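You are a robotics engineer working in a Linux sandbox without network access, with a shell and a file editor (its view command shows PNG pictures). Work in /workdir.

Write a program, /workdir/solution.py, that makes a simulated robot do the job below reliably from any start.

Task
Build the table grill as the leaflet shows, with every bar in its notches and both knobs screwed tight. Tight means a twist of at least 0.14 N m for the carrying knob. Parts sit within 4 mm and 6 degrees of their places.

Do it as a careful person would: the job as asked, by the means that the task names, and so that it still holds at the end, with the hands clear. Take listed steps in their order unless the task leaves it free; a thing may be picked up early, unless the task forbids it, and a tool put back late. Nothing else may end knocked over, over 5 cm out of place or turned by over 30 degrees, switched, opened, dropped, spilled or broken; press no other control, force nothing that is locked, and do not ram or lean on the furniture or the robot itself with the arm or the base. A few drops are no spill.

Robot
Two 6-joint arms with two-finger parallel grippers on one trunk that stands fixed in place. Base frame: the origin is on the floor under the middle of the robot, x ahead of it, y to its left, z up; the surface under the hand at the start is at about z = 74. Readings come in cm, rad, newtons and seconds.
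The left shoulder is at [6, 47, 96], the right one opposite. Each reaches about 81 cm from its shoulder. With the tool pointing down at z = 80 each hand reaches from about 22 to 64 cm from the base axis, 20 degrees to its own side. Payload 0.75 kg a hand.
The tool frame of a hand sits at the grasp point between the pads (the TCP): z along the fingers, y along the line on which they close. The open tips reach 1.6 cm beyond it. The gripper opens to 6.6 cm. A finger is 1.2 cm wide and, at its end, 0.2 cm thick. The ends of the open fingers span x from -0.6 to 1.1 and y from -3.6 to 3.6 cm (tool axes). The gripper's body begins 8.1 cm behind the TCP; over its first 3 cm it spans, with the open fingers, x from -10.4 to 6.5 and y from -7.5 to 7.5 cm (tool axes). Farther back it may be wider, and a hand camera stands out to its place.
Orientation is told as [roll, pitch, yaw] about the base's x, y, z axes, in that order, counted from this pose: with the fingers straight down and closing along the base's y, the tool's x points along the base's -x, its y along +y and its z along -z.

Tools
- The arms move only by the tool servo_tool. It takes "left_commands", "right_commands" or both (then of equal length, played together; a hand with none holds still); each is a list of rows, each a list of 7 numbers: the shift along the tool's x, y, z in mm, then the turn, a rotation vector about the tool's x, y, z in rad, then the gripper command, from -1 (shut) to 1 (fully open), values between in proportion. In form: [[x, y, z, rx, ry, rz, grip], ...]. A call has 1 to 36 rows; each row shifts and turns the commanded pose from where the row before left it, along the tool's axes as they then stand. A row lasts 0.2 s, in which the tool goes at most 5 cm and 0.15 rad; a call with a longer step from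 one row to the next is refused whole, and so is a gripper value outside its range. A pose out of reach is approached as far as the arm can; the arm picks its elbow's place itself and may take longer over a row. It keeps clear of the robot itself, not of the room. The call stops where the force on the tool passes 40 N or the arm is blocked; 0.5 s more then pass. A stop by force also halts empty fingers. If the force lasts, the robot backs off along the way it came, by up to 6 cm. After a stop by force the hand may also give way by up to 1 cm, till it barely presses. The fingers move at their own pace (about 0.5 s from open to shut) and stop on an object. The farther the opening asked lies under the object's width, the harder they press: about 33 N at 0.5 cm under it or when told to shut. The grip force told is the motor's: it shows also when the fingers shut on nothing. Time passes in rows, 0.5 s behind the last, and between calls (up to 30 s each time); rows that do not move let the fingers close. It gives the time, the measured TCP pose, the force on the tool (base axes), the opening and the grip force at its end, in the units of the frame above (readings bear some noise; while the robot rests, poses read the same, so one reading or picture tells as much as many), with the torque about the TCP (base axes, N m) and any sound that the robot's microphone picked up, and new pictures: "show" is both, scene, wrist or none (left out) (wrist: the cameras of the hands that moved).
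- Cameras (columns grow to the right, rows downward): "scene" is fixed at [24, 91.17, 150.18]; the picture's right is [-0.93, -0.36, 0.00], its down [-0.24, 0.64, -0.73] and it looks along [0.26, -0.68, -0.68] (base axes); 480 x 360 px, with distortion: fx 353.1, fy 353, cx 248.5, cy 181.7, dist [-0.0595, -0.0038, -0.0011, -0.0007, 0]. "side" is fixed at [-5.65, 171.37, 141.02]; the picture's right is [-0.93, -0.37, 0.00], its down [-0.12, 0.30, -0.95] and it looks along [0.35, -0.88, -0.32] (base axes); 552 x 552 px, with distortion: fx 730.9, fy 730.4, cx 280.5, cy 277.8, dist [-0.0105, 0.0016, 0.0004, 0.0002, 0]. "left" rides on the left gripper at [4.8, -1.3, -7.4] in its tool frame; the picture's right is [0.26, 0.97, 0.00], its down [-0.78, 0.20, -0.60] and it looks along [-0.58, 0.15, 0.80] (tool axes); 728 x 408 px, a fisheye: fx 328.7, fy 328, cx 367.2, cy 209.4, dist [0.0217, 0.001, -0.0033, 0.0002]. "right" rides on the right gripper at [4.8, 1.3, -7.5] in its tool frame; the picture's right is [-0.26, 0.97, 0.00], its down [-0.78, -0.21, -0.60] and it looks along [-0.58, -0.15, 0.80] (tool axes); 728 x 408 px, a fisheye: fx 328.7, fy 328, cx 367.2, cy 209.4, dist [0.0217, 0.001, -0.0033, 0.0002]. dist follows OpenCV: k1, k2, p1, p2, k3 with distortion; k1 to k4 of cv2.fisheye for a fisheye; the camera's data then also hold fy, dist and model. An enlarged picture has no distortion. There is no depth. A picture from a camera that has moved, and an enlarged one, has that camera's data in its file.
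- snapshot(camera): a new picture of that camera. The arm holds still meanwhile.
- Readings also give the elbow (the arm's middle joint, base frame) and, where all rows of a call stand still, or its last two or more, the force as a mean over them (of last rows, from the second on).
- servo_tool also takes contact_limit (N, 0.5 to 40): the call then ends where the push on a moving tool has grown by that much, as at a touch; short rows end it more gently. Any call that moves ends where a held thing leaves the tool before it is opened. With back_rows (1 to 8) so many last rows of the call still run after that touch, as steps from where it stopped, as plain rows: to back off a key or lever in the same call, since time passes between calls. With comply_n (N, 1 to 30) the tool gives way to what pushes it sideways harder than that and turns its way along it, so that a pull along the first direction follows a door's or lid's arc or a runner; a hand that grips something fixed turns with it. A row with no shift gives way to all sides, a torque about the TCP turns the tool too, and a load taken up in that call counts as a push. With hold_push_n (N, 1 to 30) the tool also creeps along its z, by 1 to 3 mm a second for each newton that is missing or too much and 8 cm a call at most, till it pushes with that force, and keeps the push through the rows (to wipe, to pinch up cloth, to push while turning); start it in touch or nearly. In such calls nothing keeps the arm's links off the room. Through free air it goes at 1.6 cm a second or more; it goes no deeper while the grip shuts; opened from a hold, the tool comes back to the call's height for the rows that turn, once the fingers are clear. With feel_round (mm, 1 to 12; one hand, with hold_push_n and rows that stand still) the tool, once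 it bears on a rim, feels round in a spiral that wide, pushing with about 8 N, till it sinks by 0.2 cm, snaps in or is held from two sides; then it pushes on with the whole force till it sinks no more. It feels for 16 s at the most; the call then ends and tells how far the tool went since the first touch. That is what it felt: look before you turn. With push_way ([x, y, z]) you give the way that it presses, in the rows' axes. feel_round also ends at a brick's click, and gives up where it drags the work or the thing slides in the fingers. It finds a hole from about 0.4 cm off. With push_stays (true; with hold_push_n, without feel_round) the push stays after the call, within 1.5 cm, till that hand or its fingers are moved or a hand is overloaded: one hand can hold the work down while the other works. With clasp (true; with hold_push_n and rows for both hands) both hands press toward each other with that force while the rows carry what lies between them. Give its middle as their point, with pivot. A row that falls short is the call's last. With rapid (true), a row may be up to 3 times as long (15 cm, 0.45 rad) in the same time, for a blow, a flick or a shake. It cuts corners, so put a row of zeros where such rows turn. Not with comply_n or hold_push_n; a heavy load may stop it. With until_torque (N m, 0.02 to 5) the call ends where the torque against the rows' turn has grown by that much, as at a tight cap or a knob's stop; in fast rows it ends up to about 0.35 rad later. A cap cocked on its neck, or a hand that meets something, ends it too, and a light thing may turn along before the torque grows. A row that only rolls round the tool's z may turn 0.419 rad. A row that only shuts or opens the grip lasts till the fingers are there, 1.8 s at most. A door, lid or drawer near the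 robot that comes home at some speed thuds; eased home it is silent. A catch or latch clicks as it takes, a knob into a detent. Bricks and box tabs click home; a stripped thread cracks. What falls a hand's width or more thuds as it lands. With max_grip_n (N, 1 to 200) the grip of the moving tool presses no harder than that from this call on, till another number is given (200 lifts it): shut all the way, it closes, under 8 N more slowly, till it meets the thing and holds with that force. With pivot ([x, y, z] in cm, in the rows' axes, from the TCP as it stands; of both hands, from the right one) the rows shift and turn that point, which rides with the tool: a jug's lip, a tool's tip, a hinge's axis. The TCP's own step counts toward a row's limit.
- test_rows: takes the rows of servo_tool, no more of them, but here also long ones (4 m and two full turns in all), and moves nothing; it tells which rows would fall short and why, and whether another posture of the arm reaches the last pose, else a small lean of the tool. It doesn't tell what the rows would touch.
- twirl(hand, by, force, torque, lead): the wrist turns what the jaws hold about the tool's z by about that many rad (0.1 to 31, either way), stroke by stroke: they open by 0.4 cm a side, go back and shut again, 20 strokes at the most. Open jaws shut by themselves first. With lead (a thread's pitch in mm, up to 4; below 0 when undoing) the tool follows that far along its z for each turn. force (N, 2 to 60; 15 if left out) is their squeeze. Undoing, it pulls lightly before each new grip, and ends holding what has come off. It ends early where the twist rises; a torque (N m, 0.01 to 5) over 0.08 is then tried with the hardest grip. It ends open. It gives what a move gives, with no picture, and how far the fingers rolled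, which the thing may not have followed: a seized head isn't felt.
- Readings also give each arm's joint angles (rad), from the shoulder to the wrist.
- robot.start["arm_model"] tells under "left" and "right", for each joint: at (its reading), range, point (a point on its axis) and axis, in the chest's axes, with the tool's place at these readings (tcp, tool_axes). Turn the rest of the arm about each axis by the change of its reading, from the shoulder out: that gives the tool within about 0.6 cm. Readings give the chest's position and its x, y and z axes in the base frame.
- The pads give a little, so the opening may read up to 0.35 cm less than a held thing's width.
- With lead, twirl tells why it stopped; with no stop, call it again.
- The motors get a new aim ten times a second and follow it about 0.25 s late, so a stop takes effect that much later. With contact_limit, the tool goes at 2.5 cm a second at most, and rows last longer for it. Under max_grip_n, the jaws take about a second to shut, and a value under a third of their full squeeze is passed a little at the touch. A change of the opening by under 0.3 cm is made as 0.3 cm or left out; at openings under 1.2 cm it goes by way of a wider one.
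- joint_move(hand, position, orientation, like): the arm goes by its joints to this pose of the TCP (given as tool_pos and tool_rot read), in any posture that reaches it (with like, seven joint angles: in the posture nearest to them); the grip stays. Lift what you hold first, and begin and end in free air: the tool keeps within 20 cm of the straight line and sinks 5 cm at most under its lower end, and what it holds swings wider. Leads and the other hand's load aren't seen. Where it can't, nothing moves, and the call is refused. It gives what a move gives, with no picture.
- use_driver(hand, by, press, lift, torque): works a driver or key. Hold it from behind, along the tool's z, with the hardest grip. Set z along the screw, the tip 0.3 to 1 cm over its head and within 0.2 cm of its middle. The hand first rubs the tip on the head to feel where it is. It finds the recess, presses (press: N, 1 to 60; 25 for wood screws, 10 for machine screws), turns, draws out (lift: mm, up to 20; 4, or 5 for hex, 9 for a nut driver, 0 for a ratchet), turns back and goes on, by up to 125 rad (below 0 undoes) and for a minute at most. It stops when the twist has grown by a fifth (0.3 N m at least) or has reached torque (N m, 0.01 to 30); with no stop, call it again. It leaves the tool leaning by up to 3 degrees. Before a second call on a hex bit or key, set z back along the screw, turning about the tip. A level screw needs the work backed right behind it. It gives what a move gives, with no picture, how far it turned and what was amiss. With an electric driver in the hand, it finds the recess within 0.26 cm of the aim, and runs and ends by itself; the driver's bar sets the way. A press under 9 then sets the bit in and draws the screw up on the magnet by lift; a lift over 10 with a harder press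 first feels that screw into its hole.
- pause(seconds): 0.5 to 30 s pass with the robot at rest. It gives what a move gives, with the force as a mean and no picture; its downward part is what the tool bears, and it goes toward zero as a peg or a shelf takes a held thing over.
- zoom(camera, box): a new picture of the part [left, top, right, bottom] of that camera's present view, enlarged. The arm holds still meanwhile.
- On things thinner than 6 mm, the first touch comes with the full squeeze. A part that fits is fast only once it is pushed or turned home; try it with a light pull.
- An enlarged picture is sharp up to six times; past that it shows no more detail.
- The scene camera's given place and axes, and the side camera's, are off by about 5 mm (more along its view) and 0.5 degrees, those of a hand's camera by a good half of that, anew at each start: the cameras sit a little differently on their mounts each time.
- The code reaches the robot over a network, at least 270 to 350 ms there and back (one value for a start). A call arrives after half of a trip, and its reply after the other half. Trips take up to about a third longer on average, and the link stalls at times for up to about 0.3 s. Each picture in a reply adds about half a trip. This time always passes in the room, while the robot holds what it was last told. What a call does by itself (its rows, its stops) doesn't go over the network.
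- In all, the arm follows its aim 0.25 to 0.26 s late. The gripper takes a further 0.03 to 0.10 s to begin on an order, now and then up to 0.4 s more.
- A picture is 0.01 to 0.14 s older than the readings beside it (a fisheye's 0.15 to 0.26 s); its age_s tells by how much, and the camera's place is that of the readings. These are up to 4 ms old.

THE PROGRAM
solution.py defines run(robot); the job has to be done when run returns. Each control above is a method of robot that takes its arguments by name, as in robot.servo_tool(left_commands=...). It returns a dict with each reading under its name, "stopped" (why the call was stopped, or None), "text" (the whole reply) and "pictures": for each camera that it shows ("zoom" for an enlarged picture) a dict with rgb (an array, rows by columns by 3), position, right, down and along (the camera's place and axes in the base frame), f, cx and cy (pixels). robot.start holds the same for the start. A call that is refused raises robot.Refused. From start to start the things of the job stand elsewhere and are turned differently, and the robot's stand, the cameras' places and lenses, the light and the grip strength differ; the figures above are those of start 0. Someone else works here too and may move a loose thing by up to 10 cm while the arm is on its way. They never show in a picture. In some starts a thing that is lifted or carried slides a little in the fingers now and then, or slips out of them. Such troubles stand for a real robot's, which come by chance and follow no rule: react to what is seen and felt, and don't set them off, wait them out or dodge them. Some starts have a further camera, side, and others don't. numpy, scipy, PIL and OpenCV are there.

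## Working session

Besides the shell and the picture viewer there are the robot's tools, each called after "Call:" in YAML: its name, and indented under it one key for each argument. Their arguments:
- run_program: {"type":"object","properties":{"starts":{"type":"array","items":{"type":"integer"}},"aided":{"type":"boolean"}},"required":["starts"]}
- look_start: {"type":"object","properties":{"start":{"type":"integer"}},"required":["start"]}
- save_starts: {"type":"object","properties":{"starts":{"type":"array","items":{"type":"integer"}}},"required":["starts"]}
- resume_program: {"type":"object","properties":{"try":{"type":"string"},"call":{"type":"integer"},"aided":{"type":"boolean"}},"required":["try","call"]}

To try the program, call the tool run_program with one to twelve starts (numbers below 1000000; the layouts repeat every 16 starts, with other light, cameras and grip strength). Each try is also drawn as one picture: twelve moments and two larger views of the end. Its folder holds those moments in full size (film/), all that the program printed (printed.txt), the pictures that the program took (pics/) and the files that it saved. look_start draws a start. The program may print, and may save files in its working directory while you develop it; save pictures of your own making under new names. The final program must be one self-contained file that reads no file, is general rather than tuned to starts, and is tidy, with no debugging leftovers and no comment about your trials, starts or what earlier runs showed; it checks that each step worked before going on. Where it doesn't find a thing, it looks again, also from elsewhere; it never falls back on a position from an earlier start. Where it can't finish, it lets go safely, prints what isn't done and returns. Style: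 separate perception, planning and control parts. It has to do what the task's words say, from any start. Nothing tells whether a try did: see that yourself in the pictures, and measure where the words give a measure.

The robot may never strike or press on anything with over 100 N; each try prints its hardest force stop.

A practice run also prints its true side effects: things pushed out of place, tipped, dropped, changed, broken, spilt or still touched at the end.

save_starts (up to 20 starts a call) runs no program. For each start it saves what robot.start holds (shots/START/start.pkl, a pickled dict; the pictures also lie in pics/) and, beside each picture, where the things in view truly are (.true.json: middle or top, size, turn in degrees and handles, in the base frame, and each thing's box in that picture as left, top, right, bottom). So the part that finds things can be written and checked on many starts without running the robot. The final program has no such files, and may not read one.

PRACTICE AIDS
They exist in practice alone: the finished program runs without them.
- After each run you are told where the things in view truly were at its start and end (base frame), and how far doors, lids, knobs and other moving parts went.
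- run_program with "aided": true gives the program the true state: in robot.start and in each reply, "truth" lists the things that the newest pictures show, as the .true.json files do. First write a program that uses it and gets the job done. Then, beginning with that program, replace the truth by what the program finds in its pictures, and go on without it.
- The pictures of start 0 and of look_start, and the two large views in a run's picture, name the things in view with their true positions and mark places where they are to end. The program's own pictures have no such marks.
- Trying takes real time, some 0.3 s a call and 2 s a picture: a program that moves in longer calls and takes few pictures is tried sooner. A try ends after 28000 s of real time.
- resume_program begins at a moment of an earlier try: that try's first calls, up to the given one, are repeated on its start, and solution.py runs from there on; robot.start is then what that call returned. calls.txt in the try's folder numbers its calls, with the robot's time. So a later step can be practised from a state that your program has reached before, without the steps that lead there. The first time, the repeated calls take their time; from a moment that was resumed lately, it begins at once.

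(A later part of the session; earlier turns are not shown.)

```bash
cd /workdir/dev; ls; wc -l src/*.py; cat build.sh; cat ed.py; cat debug.py; cat dry.py
```

```text
a2.py
a3.py
a4.py
a_log.py
armfit.pkl
armfit.py
armfit2.py
armfit3.py
b1.py
b2.py
b3.py
b4.py
b5.py
b6.py
base0.py
bg.py
build.sh
d1.py
d1.txt
d2.py
d2.txt
debug.py
dry.py
ed.py
fb.py
fb2.py
fb3.py
fb4.py
fb5.py
fb_T.pkl
fb_T2.pkl
fb_T3.pkl
fb_T4.pkl
fb_T5.pkl
fg.py
fg2.py
fg3.py
fg_P.pkl
fg_P2.pkl
g1.py
geo.py
h1.py
lay.py
layouts.pkl
lib.py
m1.py
mfit.py
ortho.py
p1.py
p2.py
p3.py
p4.py
parts0.py
pfit.py
rk.py
rk2.py
rk_P.pkl
rk_T.pkl
sheet.py
sol.py
src
t.py
t_fric.py
t_hand.py
t_survey.py
   255 src/10_geometry.py
   242 src/20_models.py
   269 src/30_measure.py
   219 src/40_detect.py
    77 src/45_gauge.py
   116 src/50_paths.py
    65 src/55_views.py
   214 src/60_plan.py
   122 src/62_drag.py
   197 src/70_control.py
   390 src/80_job.py
  2166 total
#!/bin/bash
# usage: build.sh [extra files...]  -> /workdir/solution.py ; dev/sol.py is the same without extras
cd /workdir/dev; cat src/*.py > sol.py; cat src/*.py "$@" > ../solution.py; python3 -m py_compile ../solution.py && wc -l ../solution.py
def sub(f,a,b):
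    f='/workdir/dev/'+(f if '/' in f or f.endswith('.py') else [p for p in __import__('glob').glob('src/%s*.py'%f,root_dir='/workdir/dev')][0])
    s=open(f).read(); assert s.count(a)==1,(f,s.count(a),a); open(f,'w').write(s.replace(a,b))


# ---------------- development add-on ----------------
import pickle, time, traceback, os
np.set_printoptions(precision=2, suppress=True, linewidth=200)
import sys, types
sys.modules['sol'] = types.ModuleType('sol'); sys.modules['sol'].__dict__.update(globals())
for c in (Arm, Thing, Calibration, Fit): c.__module__ = 'sol'
class Rec:
    def __init__(s, robot):
        s.robot, s.Refused, s.start, s.clock, s.truth, s.calls, s.pic, s.text = robot, robot.Refused, robot.start, robot.start['clock'], [], 0, None, ''
    def __getattr__(s, k):
        f = getattr(s.robot, k)
        def g(**kw):
            r = f(**kw); s.calls += 1; s.clock = r.get('clock', s.clock); s.text = r.get('text', '')
            if r.get('truth'): s.truth = r['truth']
            if k in ('snapshot', 'zoom'): s.pic = list(r['pictures'].values())[0]
            if r.get('stopped') or 'sound' in r or 'heard' in s.text: say('REPLY', k, r.get('stopped'), r.get('sound'))
            return r
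        return g
R = J = None; LOG = []; MOVES = []; EVENTS = []; PICS = []
def say(*a, loud=False):
    line = '%4.0fs #%d ' % (R.clock, R.calls) + ' '.join(str(x) for x in a); LOG.append(line)
    open('log.txt', 'a').write(line + '\n')
    if loud: print(line)
def mm(A, B, c=(0, 0, 0)):
    C = pose(None, c); d = untwist(inv(A @ C) @ B @ C); return '[%.1f %.1f %.1f | %.1f %.1f %.1f]' % (*(10 * d[:3]), *np.degrees(d[3:]))
def hook(cls, name):
    def deco(f):
        old = getattr(cls, name); setattr(cls, name, lambda self, *a, **k: f(old, self, *a, **k))
    return deco
def state():
    return [(t.kind, t.T.copy(), t.seat is not None) for t in J.bench.things]
@hook(Control, 'picture')
def _(old, self, arm, window=None):
    v = old(self, arm, window); v.n = len(PICS); p = dict(R.pic); p['rgb'] = cv2.imencode('.png', p['rgb'])[1]
    PICS.append(dict(pic=p, side=v.side, read=v.read, gap=arm.gap, balls=v.balls, T=v.T.copy(), mount=v.mount, things=state(), truth=R.truth, call=R.calls)); return v
@hook(Control, 'follow')
def _(old, self, paths, speed=4.0, free=True):
    b = {s: (self.arms[s].read.copy(), self.arms[s].bias.copy()) for s in paths}
    try: old(self, paths, speed, free)
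    finally:
        for s in paths:
            a = self.arms[s]; MOVES.append(dict(side=s, before=b[s][0], bias=b[s][1], goal=paths[s][-1], q=a.q, read=a.read.copy(), u=a.command.copy(), way=a.way.copy(), free=free, held=a.held and a.held.kind, hold=a.hold, call=R.calls))
            if not free: say('  pushed', s, 'off', (10 * (a.T[:3, 3] - tool_pose(s, paths[s][-1])[:3, 3])).round(1), mm(tool_pose(s, paths[s][-1]), a.T))
@hook(Control, 'settle')
def _(old, self, arm, T, *a):
    n = R.calls; left = old(self, arm, T, *a); say('  settle %.1fmm in %d' % (10 * left, R.calls - n)); return left
@hook(Control, 'set_fingers')
def _(old, self, openings, force=200):
    old(self, openings, force)
    if min(openings.values()) == 0: say('  closed', [self.arms[s].gap for s in openings])
_fit = fit; FITS = []
def fit(shape, T0, free, views, others=(), tries=2):
    seen = _fit(shape, T0, free, views, others, tries); FITS.append((getattr(views[0], 'n', -1), T0, seen, views[0].T.copy(), free)); return seen
@hook(Gauge, 'measure')
def _(old, self, part, free, near, far):
    FITS.clear(); T0 = part.T; before = state(); index = self.bench.things.index(part); best = old(self, part, free, near, far); c = part.shape.centre
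    F = self.bench.firebox.T; seat = min((F @ s @ t for s in dict(STEPS)[part.kind] for t in grips_of(part.kind).turns), key=lambda T: np.linalg.norm((T - best.T)[:3] * [3, 3, 3, 1]))
    say('  gauge', near.n, far.n, 'anch %.2f/%d %.2f/%d' % tuple(x for f in FITS[:2] for x in (f[2].share, f[2].count)), *['%.2f/%d%s' % (f[2].share, f[2].count, mm(f[1], f[2].T, c)) for f in FITS[2:]], 'seat', mm(seat, best.T, c))
    EVENTS.append(dict(what='gauge', kind=part.kind, index=index, near=near.n, far=far.n, fits=list(FITS), before=before, after=state(), best=best, free=free)); return best
@hook(Job, 'locate')
def _(old, self, arm, thing):
    FITS.clear(); before = state()
    try: return old(self, arm, thing)
    finally:
        for n, T0, seen, _, _ in FITS[:3]: say('  locate', n, thing.kind, '%.2f/%d' % (seen.share, seen.count), mm(T0, seen.T, thing.shape.centre))
        EVENTS.append(dict(what='locate', kind=thing.kind, index=self.bench.things.index(thing), fits=list(FITS), before=before, after=state()))
def checkpoint():
    pickle.dump(dict(arms=J.arms, things=J.bench.things, table=J.bench.table, seats=[[(i, j) for i, (k, ss) in enumerate(STEPS) for j, s in enumerate(ss) if s is t.seat] for t in J.bench.things]), open('state%d.pkl' % R.calls, 'wb'))
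@hook(Job, 'carry_out')
def _(old, self, plan):
    g = plan.grip; checkpoint()
    say('==', plan.part.kind, plan.side, 'from', plan.part.T[:2, 3], 'to', 'seat' if plan.seat is not None else 'spot', (plan.goal if plan.seat is None else plan.seat)[:2, 3], 'tilt %.0f' % np.degrees(math.acos(min(1, -g[2, 2]))), 'tip', apply(g, FINGERTIP)); old(self, plan)
@hook(Job, 'drag')
def _(old, self, drag):
    checkpoint(); say('== drag', drag.path[0][:2, 3], '%.0f' % np.degrees(yaw_of(drag.path[0])), '->', drag.path[-1][:2, 3], '%.0f' % np.degrees(yaw_of(drag.path[-1]))); old(self, drag); say('  dragged', mm(drag.path[-1], self.bench.firebox.T))
@hook(Job, 'survey')
def _(old, self):
    if RESUME and R.start['clock'] > 0:
        S = pickle.load(open(RESUME, 'rb')); self.arms.update(S['arms']); self.bench.things, self.bench.table = S['things'], S['table']
        for t, s in zip(S['things'], S['seats']): t.seat = STEPS[s[0][0]][1][s[0][1]] if s else None
        return
    old(self); say('survey', *['%s:%d' % (k, len(self.bench.all(k))) for k in MODELS if len(self.bench.all(k)) != dict((k, len(s)) for k, s in STEPS).get(k, 1)])
RESUME = None
def run(robot):
    global R, J
    R = Rec(robot); t0 = time.time()
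    if not (RESUME and R.start['clock'] > 0): J = Job(R)
    else:
        J = Job.__new__(Job); J.control = Control.__new__(Control); J.control.robot = R; J.arms = J.control.arms = {}; J.bench = Bench([], None); J.gauge = Gauge(J.bench)
    try: J.build(); say('built', loud=True)
    except Exception as e:
        say('FAILED', repr(e), loud=True); say(*['%s:%d' % (f.name, f.lineno) for f in traceback.extract_tb(e.__traceback__) if f.name not in ('_', '<lambda>')], loud=True)
    pickle.dump(dict(pics=PICS, moves=MOVES, events=EVENTS), open('debug.pkl', 'wb')); print('real %.0f s' % (time.time() - t0))
from lib import *
import traceback
class FakeControl(Control):
    def __init__(s,start,job): s.arms={k:Arm(k,start) for k in SHOULDERS}; s.job=job; s.worst=9; s.length=0
    def follow(s,paths,speed=4.,free=True):
        for side,p in paths.items():
            a=s.arms[side]; s.length+=sum(sweep(x,y) for x,y in zip(p,p[1:]))
            r=min(joint_room(q) for q in p)
            if r<-0.02: print('   joint room %.2f'%r,side,traceback.extract_stack()[-3].name)
            a.read=a.command=p[-1]
            if a.held: a.held.T=a.T@a.hold
    def relax(s,arms): pass
    def set_fingers(s,o,force=200):
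        for side,g in o.items(): s.arms[side].opening=g; s.arms[side].gap=g if g else s.job.w
class Dry(Job):
    def __init__(s,run):
        D=pickle.load(open(f'/workdir/runs/{run}/survey.pkl','rb')); s.control=FakeControl(D['start'],s); s.arms=s.control.arms; s.found=found(run); s.bench=Bench([],None); s.log=[]
    def survey(s):
        for a in s.arms.values(): a.read=PARKING[a.side]
        s.bench.things,s.bench.table=s.found
    def reach_for(s,arm,thing,grip,width): s.w=width; super().reach_for(arm,thing,grip,width)
    def locate(s,arm,thing): pass
    def measure_held(s,arm): arm.held.T=arm.T@arm.hold
    def seated(s,p,seat): return True
    def screw(s,arm): pass
    def confirm(s,arm,part): part.T=shifted(part.T,.3*UP)
    def drag(s,d): s.log.append('DRAG(%.0f,%.0f,%.0f)'%(*d.path[-1][:2,3],np.degrees(yaw_of(d.path[-1])))); super().drag(d)
    def carry_out(s,p):
        s.log.append('%s%s%s%.0f/%.0f'%(p.part.kind[:3],'' if p.seat is not None else '*',p.side[0].upper(),np.degrees(math.acos(min(1,-p.grip[2,2]))),abs(apply(p.grip,FINGERTIP)[0]))); super().carry_out(p)
if __name__=='__main__':
  for run in sys.argv[1:] or RUNS:
    t0=time.time(); j=Dry(run)
    try: j.build(); r='ok'
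    except Trouble as e: r='TROUBLE '+str(e)+' '+str([f.name for f in traceback.extract_tb(e.__traceback__)][2:])
    print(run[4:],r,'%.0fs'%(time.time()-t0),'way %.0f'%j.control.length,*j.log,flush=True)
```

```bash
cd /workdir/dev; cat src/70_control.py src/80_job.py
```

```text
# ======================================================================================
# Control
# ======================================================================================

class Arm:
    """One arm: its readings, its command, and what it holds.

    The joints are soft and stick: each stays put until its command leads it by a dead band.  The
    command is therefore sent that much ahead, with a bias that is learnt from every move.
    """
    BAND = np.array([0.0018, 0.0048, 0.0022, 0.002, 0.0026, 0.0016])
    BAND_PER_TORQUE = np.array([0.0, 0.0019, 0.0012, 0.0, 0.0, 0.0])
    SAG_PER_TORQUE = np.array([0.0, -0.0012, -0.0006, 0.0, 0.0, 0.0])
    RUN_UP = np.array([0.004, 0.012, 0.012, 0.006, 0.008, 0.006])

    def __init__(self, side, start):
        self.side = side
        self.note(start)
        picture = start["pictures"][side]
        camera = pose(nearest_rotation(np.c_[picture["right"], picture["down"], picture["along"]]), picture["position"])
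        self.calibration = Calibration(side, inv(tool_pose(side, self.read)) @ camera)
        self.focal, self.picture_size = picture["f"], np.array(picture["rgb"].shape[1::-1])
        self.command, self.way, self.bias = self.read.copy(), np.zeros(6), np.zeros(6)
        self.opening = WIDE_OPEN
        self.held, self.hold = None, None

    def note(self, reply):
        R = Rotation.from_euler("xyz", reply[self.side + "_tool_rot"]).as_matrix() @ FINGERS_DOWN
        self.read = joints_for(self.side, pose(R, reply[self.side + "_tool_pos"]))
        self.gap = max(0.0, reply[self.side + "_finger_gap"])

    @property
    def q(self):
        return self.read + self.calibration.offsets(self.read)

    @property
    def T(self):
        return tool_pose(self.side, self.q)

    @property
    def rig(self):
        if self.held is None:
            return Rig(self.side, self.gap)
        points = self.held.shape.points
        return Rig(self.side, self.gap, apply(self.hold, points[::1 + len(points) // 120]))

    def grips(self, kind):
        """Whether the shut fingers stand as far apart as such a part is wide."""
        width = PINCHES[kind][0]
        return max(width - 0.45, width / 2) < self.gap < width + 0.3

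    def band(self, read):
        return self.BAND + self.BAND_PER_TORQUE * np.abs(gravity_torques(self.side, read))

    def rest(self, read):
        """The command that would hold the joints at a reading if they had no friction."""
        return read + self.bias + self.SAG_PER_TORQUE * gravity_torques(self.side, read)

    def lead(self, postures):
        """The commands that take the joints through these postures, and the way each slides last."""
        commands, command, way, at = [], self.command, self.way, self.read
        for q in postures:
            goal = q - self.calibration.offsets(q)
            moves = np.abs(goal - at) > np.where((goal - at) * way > 0, 0.0002, 0.0015)
            way, at = np.where(moves, np.sign(goal - at), way), np.where(moves, goal, at)
            command = np.where(moves, self.rest(goal) + way * self.band(goal), command)
            commands.append(command)
        return commands, way

    def learn(self, before, gain):
        """After a free move from the reading before: the joints that slid show their bias."""
        surplus = self.command - self.rest(self.read) - self.way * self.band(self.read)
        slid = np.abs(self.read - before) > 0.003
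        self.bias += gain * surplus * (slid | (self.way * surplus > 0))


def paced(paths, speed):
    """Resamples the arms' paths, which have equally many postures, into rows that ease in and out."""
    lengths = 0
    for side, path in paths.items():
        poses = [tool_pose(side, q) for q in path]
        steps = [untwist(inv(A) @ B) for A, B in zip(poses, poses[1:])]
        lengths = np.maximum(lengths, [max(np.linalg.norm(d[:3]), 32 * np.linalg.norm(d[3:]), 20 * np.abs(b - a).max())
                                       for d, a, b in zip(steps, path, path[1:])])
    covered = np.r_[0, np.cumsum(lengths + 1e-9)]
    pace = np.ones(1)
    while speed * pace.sum() < covered[-1]:
        ramp = np.arange(len(pace) + 1)
        pace = np.minimum(1, np.minimum(0.35 * (ramp + 1), 0.12 * 2.0 ** ramp[::-1]))
    marks = np.cumsum(pace) / pace.sum() * covered[-1]
    return {side: np.stack([np.interp(marks, covered, joint) for joint in np.transpose(path)], 1)
            for side, path in paths.items()}


class Control:
    """Moves the arms and takes the pictures."""

    def __init__(self, robot):
        self.robot = robot
        self.arms = {side: Arm(side, robot.start) for side in SHOULDERS}

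    def other(self, arm):
        return self.arms["left" if arm.side == "right" else "right"]

    def note(self, reply):
        for arm in self.arms.values():
            arm.note(reply)
            if arm.held:
                arm.held.T = arm.T @ arm.hold
        return reply

    def send(self, commands, **options):
        """Plays the arms' joint commands as rows; returns why the robot stopped, or None."""
        arms = [self.arms[side] for side in commands]
        rows, before = [], [arm.command for arm in arms]
        for after in zip(*commands.values()):
            for parts in itertools.count(1):
                poses = [[tool_pose(arm.side, a + t * (b - a)) for t in np.linspace(0, 1, parts + 1)]
                         for arm, a, b in zip(arms, before, after)]
                steps = np.array([[untwist(inv(A) @ B) for A, B in zip(way, way[1:])] for way in poses])
                if np.linalg.norm(steps[..., :3], axis=-1).max() < 4.9 and np.linalg.norm(steps[..., 3:], axis=-1).max() < 0.147:
                    break
            rows += list(steps.transpose(1, 0, 2) * [10, 10, 10, 1, 1, 1])
            before = after
        for first in range(0, len(rows), 36):
            lists = {arm.side + "_commands": [row[i].tolist() + [2 * arm.opening / WIDE_OPEN - 1] for row in rows[first:first + 36]]
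                     for i, arm in enumerate(arms)}
            stopped = self.note(self.robot.servo_tool(**lists, **options))["stopped"]
            if stopped:
                for arm in arms:
                    arm.command, arm.way = arm.read.copy(), np.zeros(6)
                return stopped
        for arm, command in zip(arms, before):
            arm.command = command
        return None

    def follow(self, paths, speed=4.0, gain=0.5):
        """Moves the arms along their paths at this many cm a row, and learns from it with this gain."""
        commands, before = {}, {side: self.arms[side].read for side in paths}
        for side, postures in paced(paths, speed).items():
            arm = self.arms[side]
            commands[side], arm.way = arm.lead(postures)
            commands[side].append(commands[side][-1])
        stopped = self.send(commands)
        if stopped:
            raise Trouble(f"the arm was stopped: {stopped}")
        for side in paths:
            self.arms[side].learn(before[side], gain)

    def slide(self, arm, T, speed=1.0, gain=0.5):
        """Moves the tool straight to a pose."""
        self.follow({arm.side: straight(arm.side, arm.T, T)}, speed, gain)

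    def descend(self, arm, T, depth=0.0, gain=0.0):
        """Comes down on a pose, and on by the depth, after a run-up that sets every joint sliding one way."""
        q = joints_for(arm.side, T)
        step = q - joints_for(arm.side, shifted(T, UP))
        start = q - np.copysign(np.maximum(np.abs(step), arm.RUN_UP), step + 0.001)
        self.follow({arm.side: [arm.q, start]}, 1.5, 0.0)
        self.follow({arm.side: [start] + straight(arm.side, T, shifted(T, -depth * UP))}, 0.6, gain)

    def rehearse(self, arm, T, tolerance=0.16):
        """Comes down on a pose in free air until the arm has learnt to meet it."""
        for gain in (0.7, 0.5, 0.5, 0.5):
            self.descend(arm, T, 0.0, gain)
            if np.linalg.norm((arm.T - T)[:3, 3] * [1, 1, 0.5]) < tolerance:
                return

    def relax(self, arms):
        """Takes the push out of the arms' commands."""
        for arm in arms:
            arm.way = np.zeros(6)
        self.send({arm.side: [arm.rest(arm.read)] * 2 for arm in arms})

    def twirl(self, arm, **options):
        """Lets the robot turn what the fingers hold; its command keeps its lead over the joints."""
        ahead = (arm.command - arm.read) * [1, 1, 1, 1, 1, 0]
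        arm.held = None
        reply = self.note(self.robot.twirl(hand=arm.side, **options))
        arm.command, arm.opening = arm.read + ahead, arm.gap
        return reply

    def set_fingers(self, openings, force=200):
        for side, opening in openings.items():
            self.arms[side].opening = min(WIDE_OPEN, max(0.0, opening))
        self.send({side: [self.arms[side].command] * 2 for side in openings}, max_grip_n=force)

    def picture(self, arm, window=None):
        """A view from the arm's camera, enlarged where a window of its picture is given."""
        if window is None:
            picture = self.robot.snapshot(camera=arm.side)["pictures"][arm.side]
        else:
            picture = self.robot.zoom(camera=arm.side, box=[int(edge) for edge in window])["pictures"]["zoom"]
        other = self.other(arm)
        return arm.calibration.place(View(picture, arm.side, arm.read, arm.gap, arm_balls(other.side, other.q, other.gap)))


# ======================================================================================
# The job
# ======================================================================================

# Where the left camera stands and looks in the survey; the right one's are mirrored.
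SURVEY = [((28, 48, 112), (45, 56)), ((40, 42, 112), (60, 50)), ((25, 32, 112), (38, 36)),
          ((40, 24, 112), (60, 28)), ((25, 16, 112), (36, 17)), ((27, 4, 114), (45, 0))]
# Views of the firebox for the calibration: azimuth from the shoulder, elevation, distance and roll.
ROUND_TRIP = [(0.7, 1.0, 30, -0.8), (0, 1.2, 32, 0.9), (-0.7, 0.9, 30, 0), (0, 0.75, 30, -1.2), (0.3, 1.1, 26, 1.6)]
PARKING = {side: joints_for(side, pose(FINGERS_DOWN, (30, shoulder[1], 106))) for side, shoulder in SHOULDERS.items()}
# How far a part goes down from where it first meets its seat.
DEPTH = {"brick": 0.6, "cup": 1.0, "gutter": 1.0, "frame": 2.6, "bearer": 1.8, "bar": 1.1, "back plate": 2.2, "knob": 1.2}
PATIENCE = 14
TIGHT = 0.22


class Job:
    def __init__(self, robot):
        self.control = Control(robot)
        self.arms = self.control.arms
        self.bench = Bench([], None)
        self.gauge = Gauge(self.bench)
        self.plan, self.site, self.fallen = None, None, set()

    # ---- Moving about ------------------------------------------------------------------

    def obstacles(self, arm):
        other = self.control.other(arm)
        return Obstacles(self.bench.but(arm.held, other.held), other.rig.balls(other.q))

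    def make_room(self, arm, postures):
        """Sends the other arm aside if it is in the way of these postures."""
        other = self.control.other(arm)
        if ball_gaps(np.concatenate([arm.rig.balls(q) for q in postures]), other.rig.balls(other.q)).min() < 3.0:
            self.go(other, PARKING[other.side])

    def go(self, arm, q):
        """Takes an arm through free air to a posture."""
        if sweep(arm.q, q) < 0.3:
            return
        other = self.control.other(arm)
        way = route(arm.rig, arm.q, q, self.obstacles(arm))
        if way is None and other.held is None and sweep(other.q, PARKING[other.side]) > 3:
            aside = route(other.rig, other.q, PARKING[other.side], self.obstacles(other))
            if aside:
                self.control.follow({other.side: filled(aside)})
                way = route(arm.rig, arm.q, q, self.obstacles(arm))
        if way is None:
            raise Trouble(f"the {arm.side} arm finds no free way")
        self.control.follow({arm.side: filled(way)}, 3.0 if arm.held else 4.0)

    def open_wide(self, arm):
        if arm.opening < WIDE_OPEN:
            self.control.set_fingers({arm.side: WIDE_OPEN})

    def look(self, arm, eye, target, roll=0.0):
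        """A view from the eye at the target, or None where the arm cannot get there."""
        obstacles = self.obstacles(arm)
        postures = [q for q in aimed(arm.side, arm.calibration.mount, np.array(eye, float), np.array(target, float))
                    if tool_pose(arm.side, q)[2, 3] > TABLE + 15 and obstacles.clearance(arm_balls(arm.side, q, WIDE_OPEN)) > 2]
        if not postures:
            return None
        self.go(arm, min(postures, key=lambda q: abs(wrap(q[5] - q[0] - roll)) + 0.3 * abs(q[3])))
        self.open_wide(arm)
        return self.control.picture(arm)

    def overview(self, arm, shift=(0, 0, 0)):
        """Views of the arm's half of the table."""
        other, mirror = self.control.other(arm), (1, np.sign(SHOULDERS[arm.side][1]), 1)
        self.go(other, PARKING[other.side])
        views = [self.look(arm, np.add(eye, shift) * mirror, np.multiply((x, y, TABLE), mirror)) for eye, (x, y) in SURVEY]
        return [view for view in views if view]

    def look_round(self, arm, target, stations):
        """Yields views of a point from several sides."""
        (x, y, _), sign = SHOULDERS[arm.side] - target, np.sign(SHOULDERS[arm.side][1])
        for azimuth, elevation, distance, roll in stations:
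            view = self.look(arm, target + distance * bearing(math.atan2(y, x) + sign * azimuth, elevation), target, sign * roll)
            if view:
                yield view

    # ---- Finding everything ------------------------------------------------------------

    def survey(self):
        """Looks over the table, calibrates both arms on the firebox, and charts the things."""
        views, sightings = [], []
        calibrations = {side: arm.calibration for side, arm in self.arms.items()}
        for arm in self.arms.values():
            new = self.overview(arm)
            arm.calibration.measure_mount(new[:4])
            chart = Chart([arm.calibration.place(view) for view in new][-3:], np.full((len(MAP_X), len(MAP_Y)), 9.0))
            guesses = chart.candidates("firebox", UPRIGHT, 3)
            seen = sight_firebox(new[-1], [T for score, T in guesses if score > 0.8 * guesses[0][0]], 1.2)
            sightings.append((new[-1], seen))
            T = calibrate(calibrations, agreeing(sightings))
            for view in self.look_round(arm, T[:3, 3] + 3 * UP, ROUND_TRIP):
                new.append(view)
                sightings.append((view, sight_firebox(view, [T], 0.8)))
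                T = calibrate(calibrations, agreeing(sightings))
            views += new
        self.bench.things = [Thing("firebox", T)]
        self.take_stock([calibrations[view.side].place(view) for view in views])

    def take_stock(self, views):
        """Charts all things; while a part is missing, looks again from other places."""
        for shift in ((5, 4, -3), (-2, -5, -6), None):
            chart = Chart(views)
            self.bench.things, self.bench.table = chart.take_stock(self.bench.things, self.fallen), chart.table
            if shift is None or not any(chart.missing(kind) for kind, _ in STEPS):
                return
            views = views + [view for arm in self.arms.values() for view in self.overview(arm, shift)]

    def locate(self, arm, thing):
        """Measures a thing in the arm's present view."""
        lean, tip = (0.05, 0.03) if thing.carrier is self.bench.firebox else (0.03 if thing.carrier else 0.006, 0.006)
        level = pose(thing.T[:3, :3].T @ about(2, yaw_of(thing.T)), thing.shape.centre)
        free = freedom([0.4, 0.4, 0.25], [lean, tip, 0.3 / max(thing.shape.radius, 5.0)], level)
        seen = fit(thing.shape, thing.T, free, [self.control.picture(arm)], self.bench.but(thing), 3)
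        if seen.share < 0.35:
            raise Trouble(f"the {thing.kind} is not where it was")
        self.bench.move(thing, seen.T)

    # ---- Taking and leaving ------------------------------------------------------------

    def reach_for(self, arm, thing, grip, width):
        """Measures a thing from close by and sets the open fingers round it."""
        T = thing.T @ grip
        self.make_room(arm, [joints_for(arm.side, shifted(T, up * UP)) for up in (0, 10)])
        self.go(arm, lookout(arm.side, T, self.obstacles(arm)))
        self.open_wide(arm)
        self.locate(arm, thing)
        T = thing.T @ grip
        self.control.set_fingers({arm.side: width + PLAY_TO_TAKE})
        self.go(arm, joints_for(arm.side, shifted(T, 4 * UP)))
        self.control.rehearse(arm, shifted(T, 2.5 * UP), 0.25)
        self.control.descend(arm, shifted(T, 2.5 * UP), 2.5)
        if np.linalg.norm((arm.T - T)[:3, 3]) > 0.55:
            raise Trouble(f"the fingers do not get round the {thing.kind}")

    def take(self, arm, part, grip):
        self.reach_for(arm, part, grip, PINCHES[part.kind][0])
        hold = inv(arm.T) @ part.T
        self.control.set_fingers({arm.side: 0.0})
        if not arm.grips(part.kind):
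            raise Trouble(f"the fingers missed the {part.kind}")
        rise = 2.5 + (DEPTH[part.kind] if part.carrier is self.bench.firebox else 1.4 if part.carrier else 0.0)
        arm.held, arm.hold = part, twist(untwist(hold @ grip) * [1, 0, 1, 0, 1, 0]) @ inv(grip)
        part.carrier = part.seat = None
        self.control.slide(arm, shifted(arm.T, rise * UP))

    def let_go(self, arm, part):
        T, arm.held = arm.T, None
        self.control.set_fingers({arm.side: PINCHES[part.kind][0] + PLAY_TO_LEAVE})
        self.control.slide(arm, shifted(T, 4 * UP))

    def put_down(self, arm, goal):
        part, T = arm.held, goal @ inv(arm.hold)
        self.make_room(arm, [joints_for(arm.side, shifted(T, up * UP)) for up in (0, 8)])
        self.go(arm, joints_for(arm.side, shifted(T, 4 * UP)))
        self.control.rehearse(arm, shifted(T, 2.2 * UP), 0.2)
        self.control.descend(arm, shifted(T, 2.2 * UP), 2.6)
        self.let_go(arm, part)
        part.T = laid_down(part.T, UPRIGHT)

    # ---- Seating -----------------------------------------------------------------------

    def post_watcher(self, arm, part, postures):
        """Brings the other arm to where it sees the part that this one holds, clear of these postures."""
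        watcher = self.control.other(arm)
        obstacles = Obstacles(self.bench.things, np.concatenate([arm.rig.balls(q) for q in postures + [arm.q]]))
        self.go(watcher, best_viewpoint(watcher, arm, part, self.bench, obstacles))
        self.open_wide(watcher)

    def measure(self, arm, part, free):
        """Measures a part by the grill with both cameras; the arm is the one beside it."""
        watcher = self.control.other(arm)
        far = self.control.picture(watcher, window(watcher, part))
        return self.gauge.measure(part, free, self.control.picture(arm), far)

    def measure_held(self, arm):
        part = arm.held
        for slack in (1.0, 3.0):
            seen = self.measure(arm, part, hold_freedom(arm.hold, slack))
            if seen.share:
                part.T, arm.hold = seen.T, inv(arm.T) @ seen.T
                return
        raise Trouble(f"the {part.kind} is not seen in the hand")

    def seated(self, part, seat):
        middle, height, angle = misplacement(part, self.bench.firebox.T @ seat)
        return middle < 0.28 and height < 0.3 and angle < 0.07

    def seat(self, arm, seat, turn):
        """Lowers the held part into its seat, guided by both cameras."""
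        part, depth = arm.held, DEPTH[arm.held.kind]

        def tool_at(x, y, z):
            T = self.bench.firebox.T @ shifted(seat, (x, y, z)) @ turn @ inv(arm.hold)
            if joint_room(joints_for(arm.side, T)) < -0.2:
                raise Trouble(f"the {part.kind} has turned too far in the fingers")
            return T

        postures = [joints_for(arm.side, tool_at(0, 0, z)) for z in (0, depth + 2.0)]
        self.make_room(arm, postures)
        self.go(arm, joints_for(arm.side, tool_at(0, 1.2 * (part.kind == "back plate"), depth + 2.0)))
        self.post_watcher(arm, part, postures)
        self.measure_held(arm)
        for _ in range(5):
            self.control.slide(arm, tool_at(0, 0, depth + 1.6))
            self.control.rehearse(arm, tool_at(0, 0, depth + 0.6))
            self.measure_held(arm)
            self.control.descend(arm, tool_at(0, 0, depth + 0.6), depth + 0.8)
            self.measure_held(arm)
            if part.kind == "knob":
                return
            if not self.seated(part, seat):
                spiral = [(r * math.cos(a), r * math.sin(a)) for r, a in zip(np.linspace(0, 0.3, 20), np.arange(20) * 0.8)]
                postures = [joints_for(arm.side, tool_at(x, y, -0.4)) for x, y in spiral + [(0, 0)]]
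                self.control.follow({arm.side: postures}, 0.15, 0.0)
                self.measure_held(arm)
            if self.seated(part, seat):
                return
        raise Trouble(f"the {part.kind} does not go into its seat")

    def screw(self, arm):
        for _ in range(5):
            reply = self.control.twirl(arm, by=25.0, force=15, torque=TIGHT, lead=1.0)
            if "no stop" not in reply["text"]:
                return

    def confirm(self, arm, part):
        """Checks that a part which has been let go sits in its seat."""
        seen = self.measure(arm, part, freedom(0.15, 0.02, pose(None, part.shape.centre)))
        part.T = seen.T
        if not (seen.share and self.seated(part, part.seat)):
            part.seat = None
            raise Trouble(f"the {part.kind} did not stay in its seat")

    def deliver(self, plan):
        """Brings the held part to its goal."""
        arm, part = self.arms[plan.side], plan.part
        if plan.seat is None:
            self.put_down(arm, plan.goal @ plan.turn)
        else:
            self.seat(arm, plan.seat, plan.turn)
            if part.kind == "knob":
                self.screw(arm)
            self.let_go(arm, part)
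            part.carrier, part.seat = self.bench.firebox, plan.seat
            self.confirm(arm, part)
        self.plan = None

    def carry_out(self, plan):
        self.plan = plan
        self.take(self.arms[plan.side], plan.part, plan.grip)
        self.deliver(plan)

    # ---- Bringing the firebox within reach -----------------------------------------------

    def drag(self, drag):
        firebox, grips, arms = self.bench.firebox, grips_of("firebox"), list(self.arms.values())
        for arm in arms:
            self.reach_for(arm, firebox, grips.poses[drag.rows[arm.side], 0], grips.width[drag.rows[arm.side]])
            if np.linalg.norm((firebox.T - drag.path[0])[:2, 3]) > 1.0:
                raise Trouble("the firebox has been moved")
        self.control.set_fingers({side: 0.0 for side in self.arms})
        holds = {arm.side: inv(drag.path[0]) @ arm.T for arm in arms}
        path = drag.path
        for _ in range(4):
            self.control.follow({side: [joints_for(side, T @ hold) for T in path] for side, hold in holds.items()}, 0.8, 0.0)
            now = pose_between(*[[apply(T, FINGERTIP) for T in tools] for tools in (holds.values(), [arm.T for arm in arms])])
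            self.bench.move(firebox, now)
            lag = drag.path[-1] @ inv(now)
            if np.linalg.norm(apply(lag @ now, firebox.shape.corners) - apply(now, firebox.shape.corners), axis=1).max() < 0.5:
                break
            path = [now, lag @ path[-1]]
        self.control.relax(arms)
        self.control.set_fingers({side: grips.width[row] + PLAY_TO_TAKE for side, row in drag.rows.items()})
        self.control.follow({arm.side: [arm.q, joints_for(arm.side, shifted(arm.T, 4 * UP))] for arm in arms}, 1.0)
        self.go(arms[0], lookout(arms[0].side, now @ holds[arms[0].side], self.obstacles(arms[0])))
        self.open_wide(arms[0])
        self.locate(arms[0], firebox)

    def bring_firebox(self):
        """Drags the firebox to where the arms reach its seats, unless it stands there already."""
        for _ in range(3):
            if self.site is not None and np.abs(self.bench.firebox.T - self.site)[:2, 3].max() < 1.5:
                return
            drag = plan_drag(self.bench)
            if drag is None:
                break
            for _ in range(8):
                errand = next_errand(self.bench, drag.path)
                if errand is None:
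                    break
                self.carry_out(errand)
            self.drag(drag)
        self.site = self.bench.firebox.T

    # ---- The leaflet's steps, and what to do after trouble -----------------------------------

    def assemble(self):
        for kind, seats in STEPS:
            for _ in range(4 * len(seats) + 2):
                if self.bench.vacant(kind):
                    self.carry_out(self.bench.next_transfer(kind, seats))
            if self.bench.vacant(kind):
                raise Trouble(f"a {kind} does not get to its place")

    def inspect(self):
        """Looks the grill over from both sides; returns the parts that are out of their seats."""
        views = []
        for arm in self.arms.values():
            other = self.control.other(arm)
            self.go(other, PARKING[other.side])
            views += self.look_round(arm, self.bench.firebox.T[:3, 3] + 8 * UP, ROUND_TRIP[:3])
        return self.gauge.displaced(views)

    def withdraw(self):
        """Opens the hands that hold nothing, and lifts both hands clear of what is near."""
        self.control.relax(self.arms.values())
        for arm in self.arms.values():
            if arm.held and not arm.grips(arm.held.kind):
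                self.bench.things.remove(arm.held)
                arm.held = None
            if arm.held is None and arm.opening < arm.gap - 0.1:
                self.control.set_fingers({arm.side: max(arm.gap + PLAY_TO_TAKE, 2.0)})
            if self.obstacles(arm).clearance(arm.rig.balls(arm.q)) < 2.5:
                self.control.slide(arm, shifted(arm.T, 5 * UP))

    def recover(self):
        """Finds out how things stand.  A part that is still held gets one more try before it is put back."""
        self.withdraw()
        plan, views = self.plan, []
        if plan:
            arm, spot = self.arms[plan.side], plan.part.middle
            plan.setbacks += 1
            grips_of(plan.part.kind).cost[plan.row] += 0.4
            if arm.held and plan.setbacks == 1:
                free = self.control.other(arm)
                views = self.overview(free)[-3:] + list(self.look_round(free, self.bench.firebox.middle, ROUND_TRIP[:3]))
                chart = Chart(views, self.bench.table)
                chart.find_carrier("firebox", self.bench.things)
                self.bench.move(self.bench.firebox, chart.known[0].T)
                return
            if arm.held:
                self.put_down(arm, plan.origin)
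            self.plan, self.bench.things = None, self.bench.but(plan.part)
            self.fallen.add(plan.part.kind)
            self.go(self.control.other(arm), PARKING[self.control.other(arm).side])
            views += self.look_round(arm, spot, ROUND_TRIP[:3])
        self.take_stock(views + [view for arm in self.arms.values() for view in self.overview(arm)])

    def build(self):
        """Returns the parts that the last look found out of their seats."""
        troubled = False
        for _ in range(PATIENCE):
            try:
                if self.bench.table is None:
                    self.survey()
                elif troubled:
                    self.recover()
                if self.plan:
                    self.deliver(self.plan)
                self.bring_firebox()
                self.assemble()
                return self.inspect()
            except Trouble as trouble:
                print(f"Trouble: {trouble}.")
                troubled = True
        return []

    def finish(self):
        """Lets go and takes the hands clear."""
        self.withdraw()
        for arm in self.arms.values():
            if arm.held:
                self.put_down(arm, self.plan.origin)
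            self.go(arm, PARKING[arm.side])


def run(robot):
    job = Job(robot)
    displaced = job.build()
    job.finish()
    undone = [f"{len(job.bench.vacant(kind))} x {kind} not in place" for kind, _ in STEPS if job.bench.vacant(kind)]
    undone += [f"a {part.kind} out of its seat" for part in displaced]
    print("Not done: " + ", ".join(undone) + "." if undone else "The grill is built.")
```

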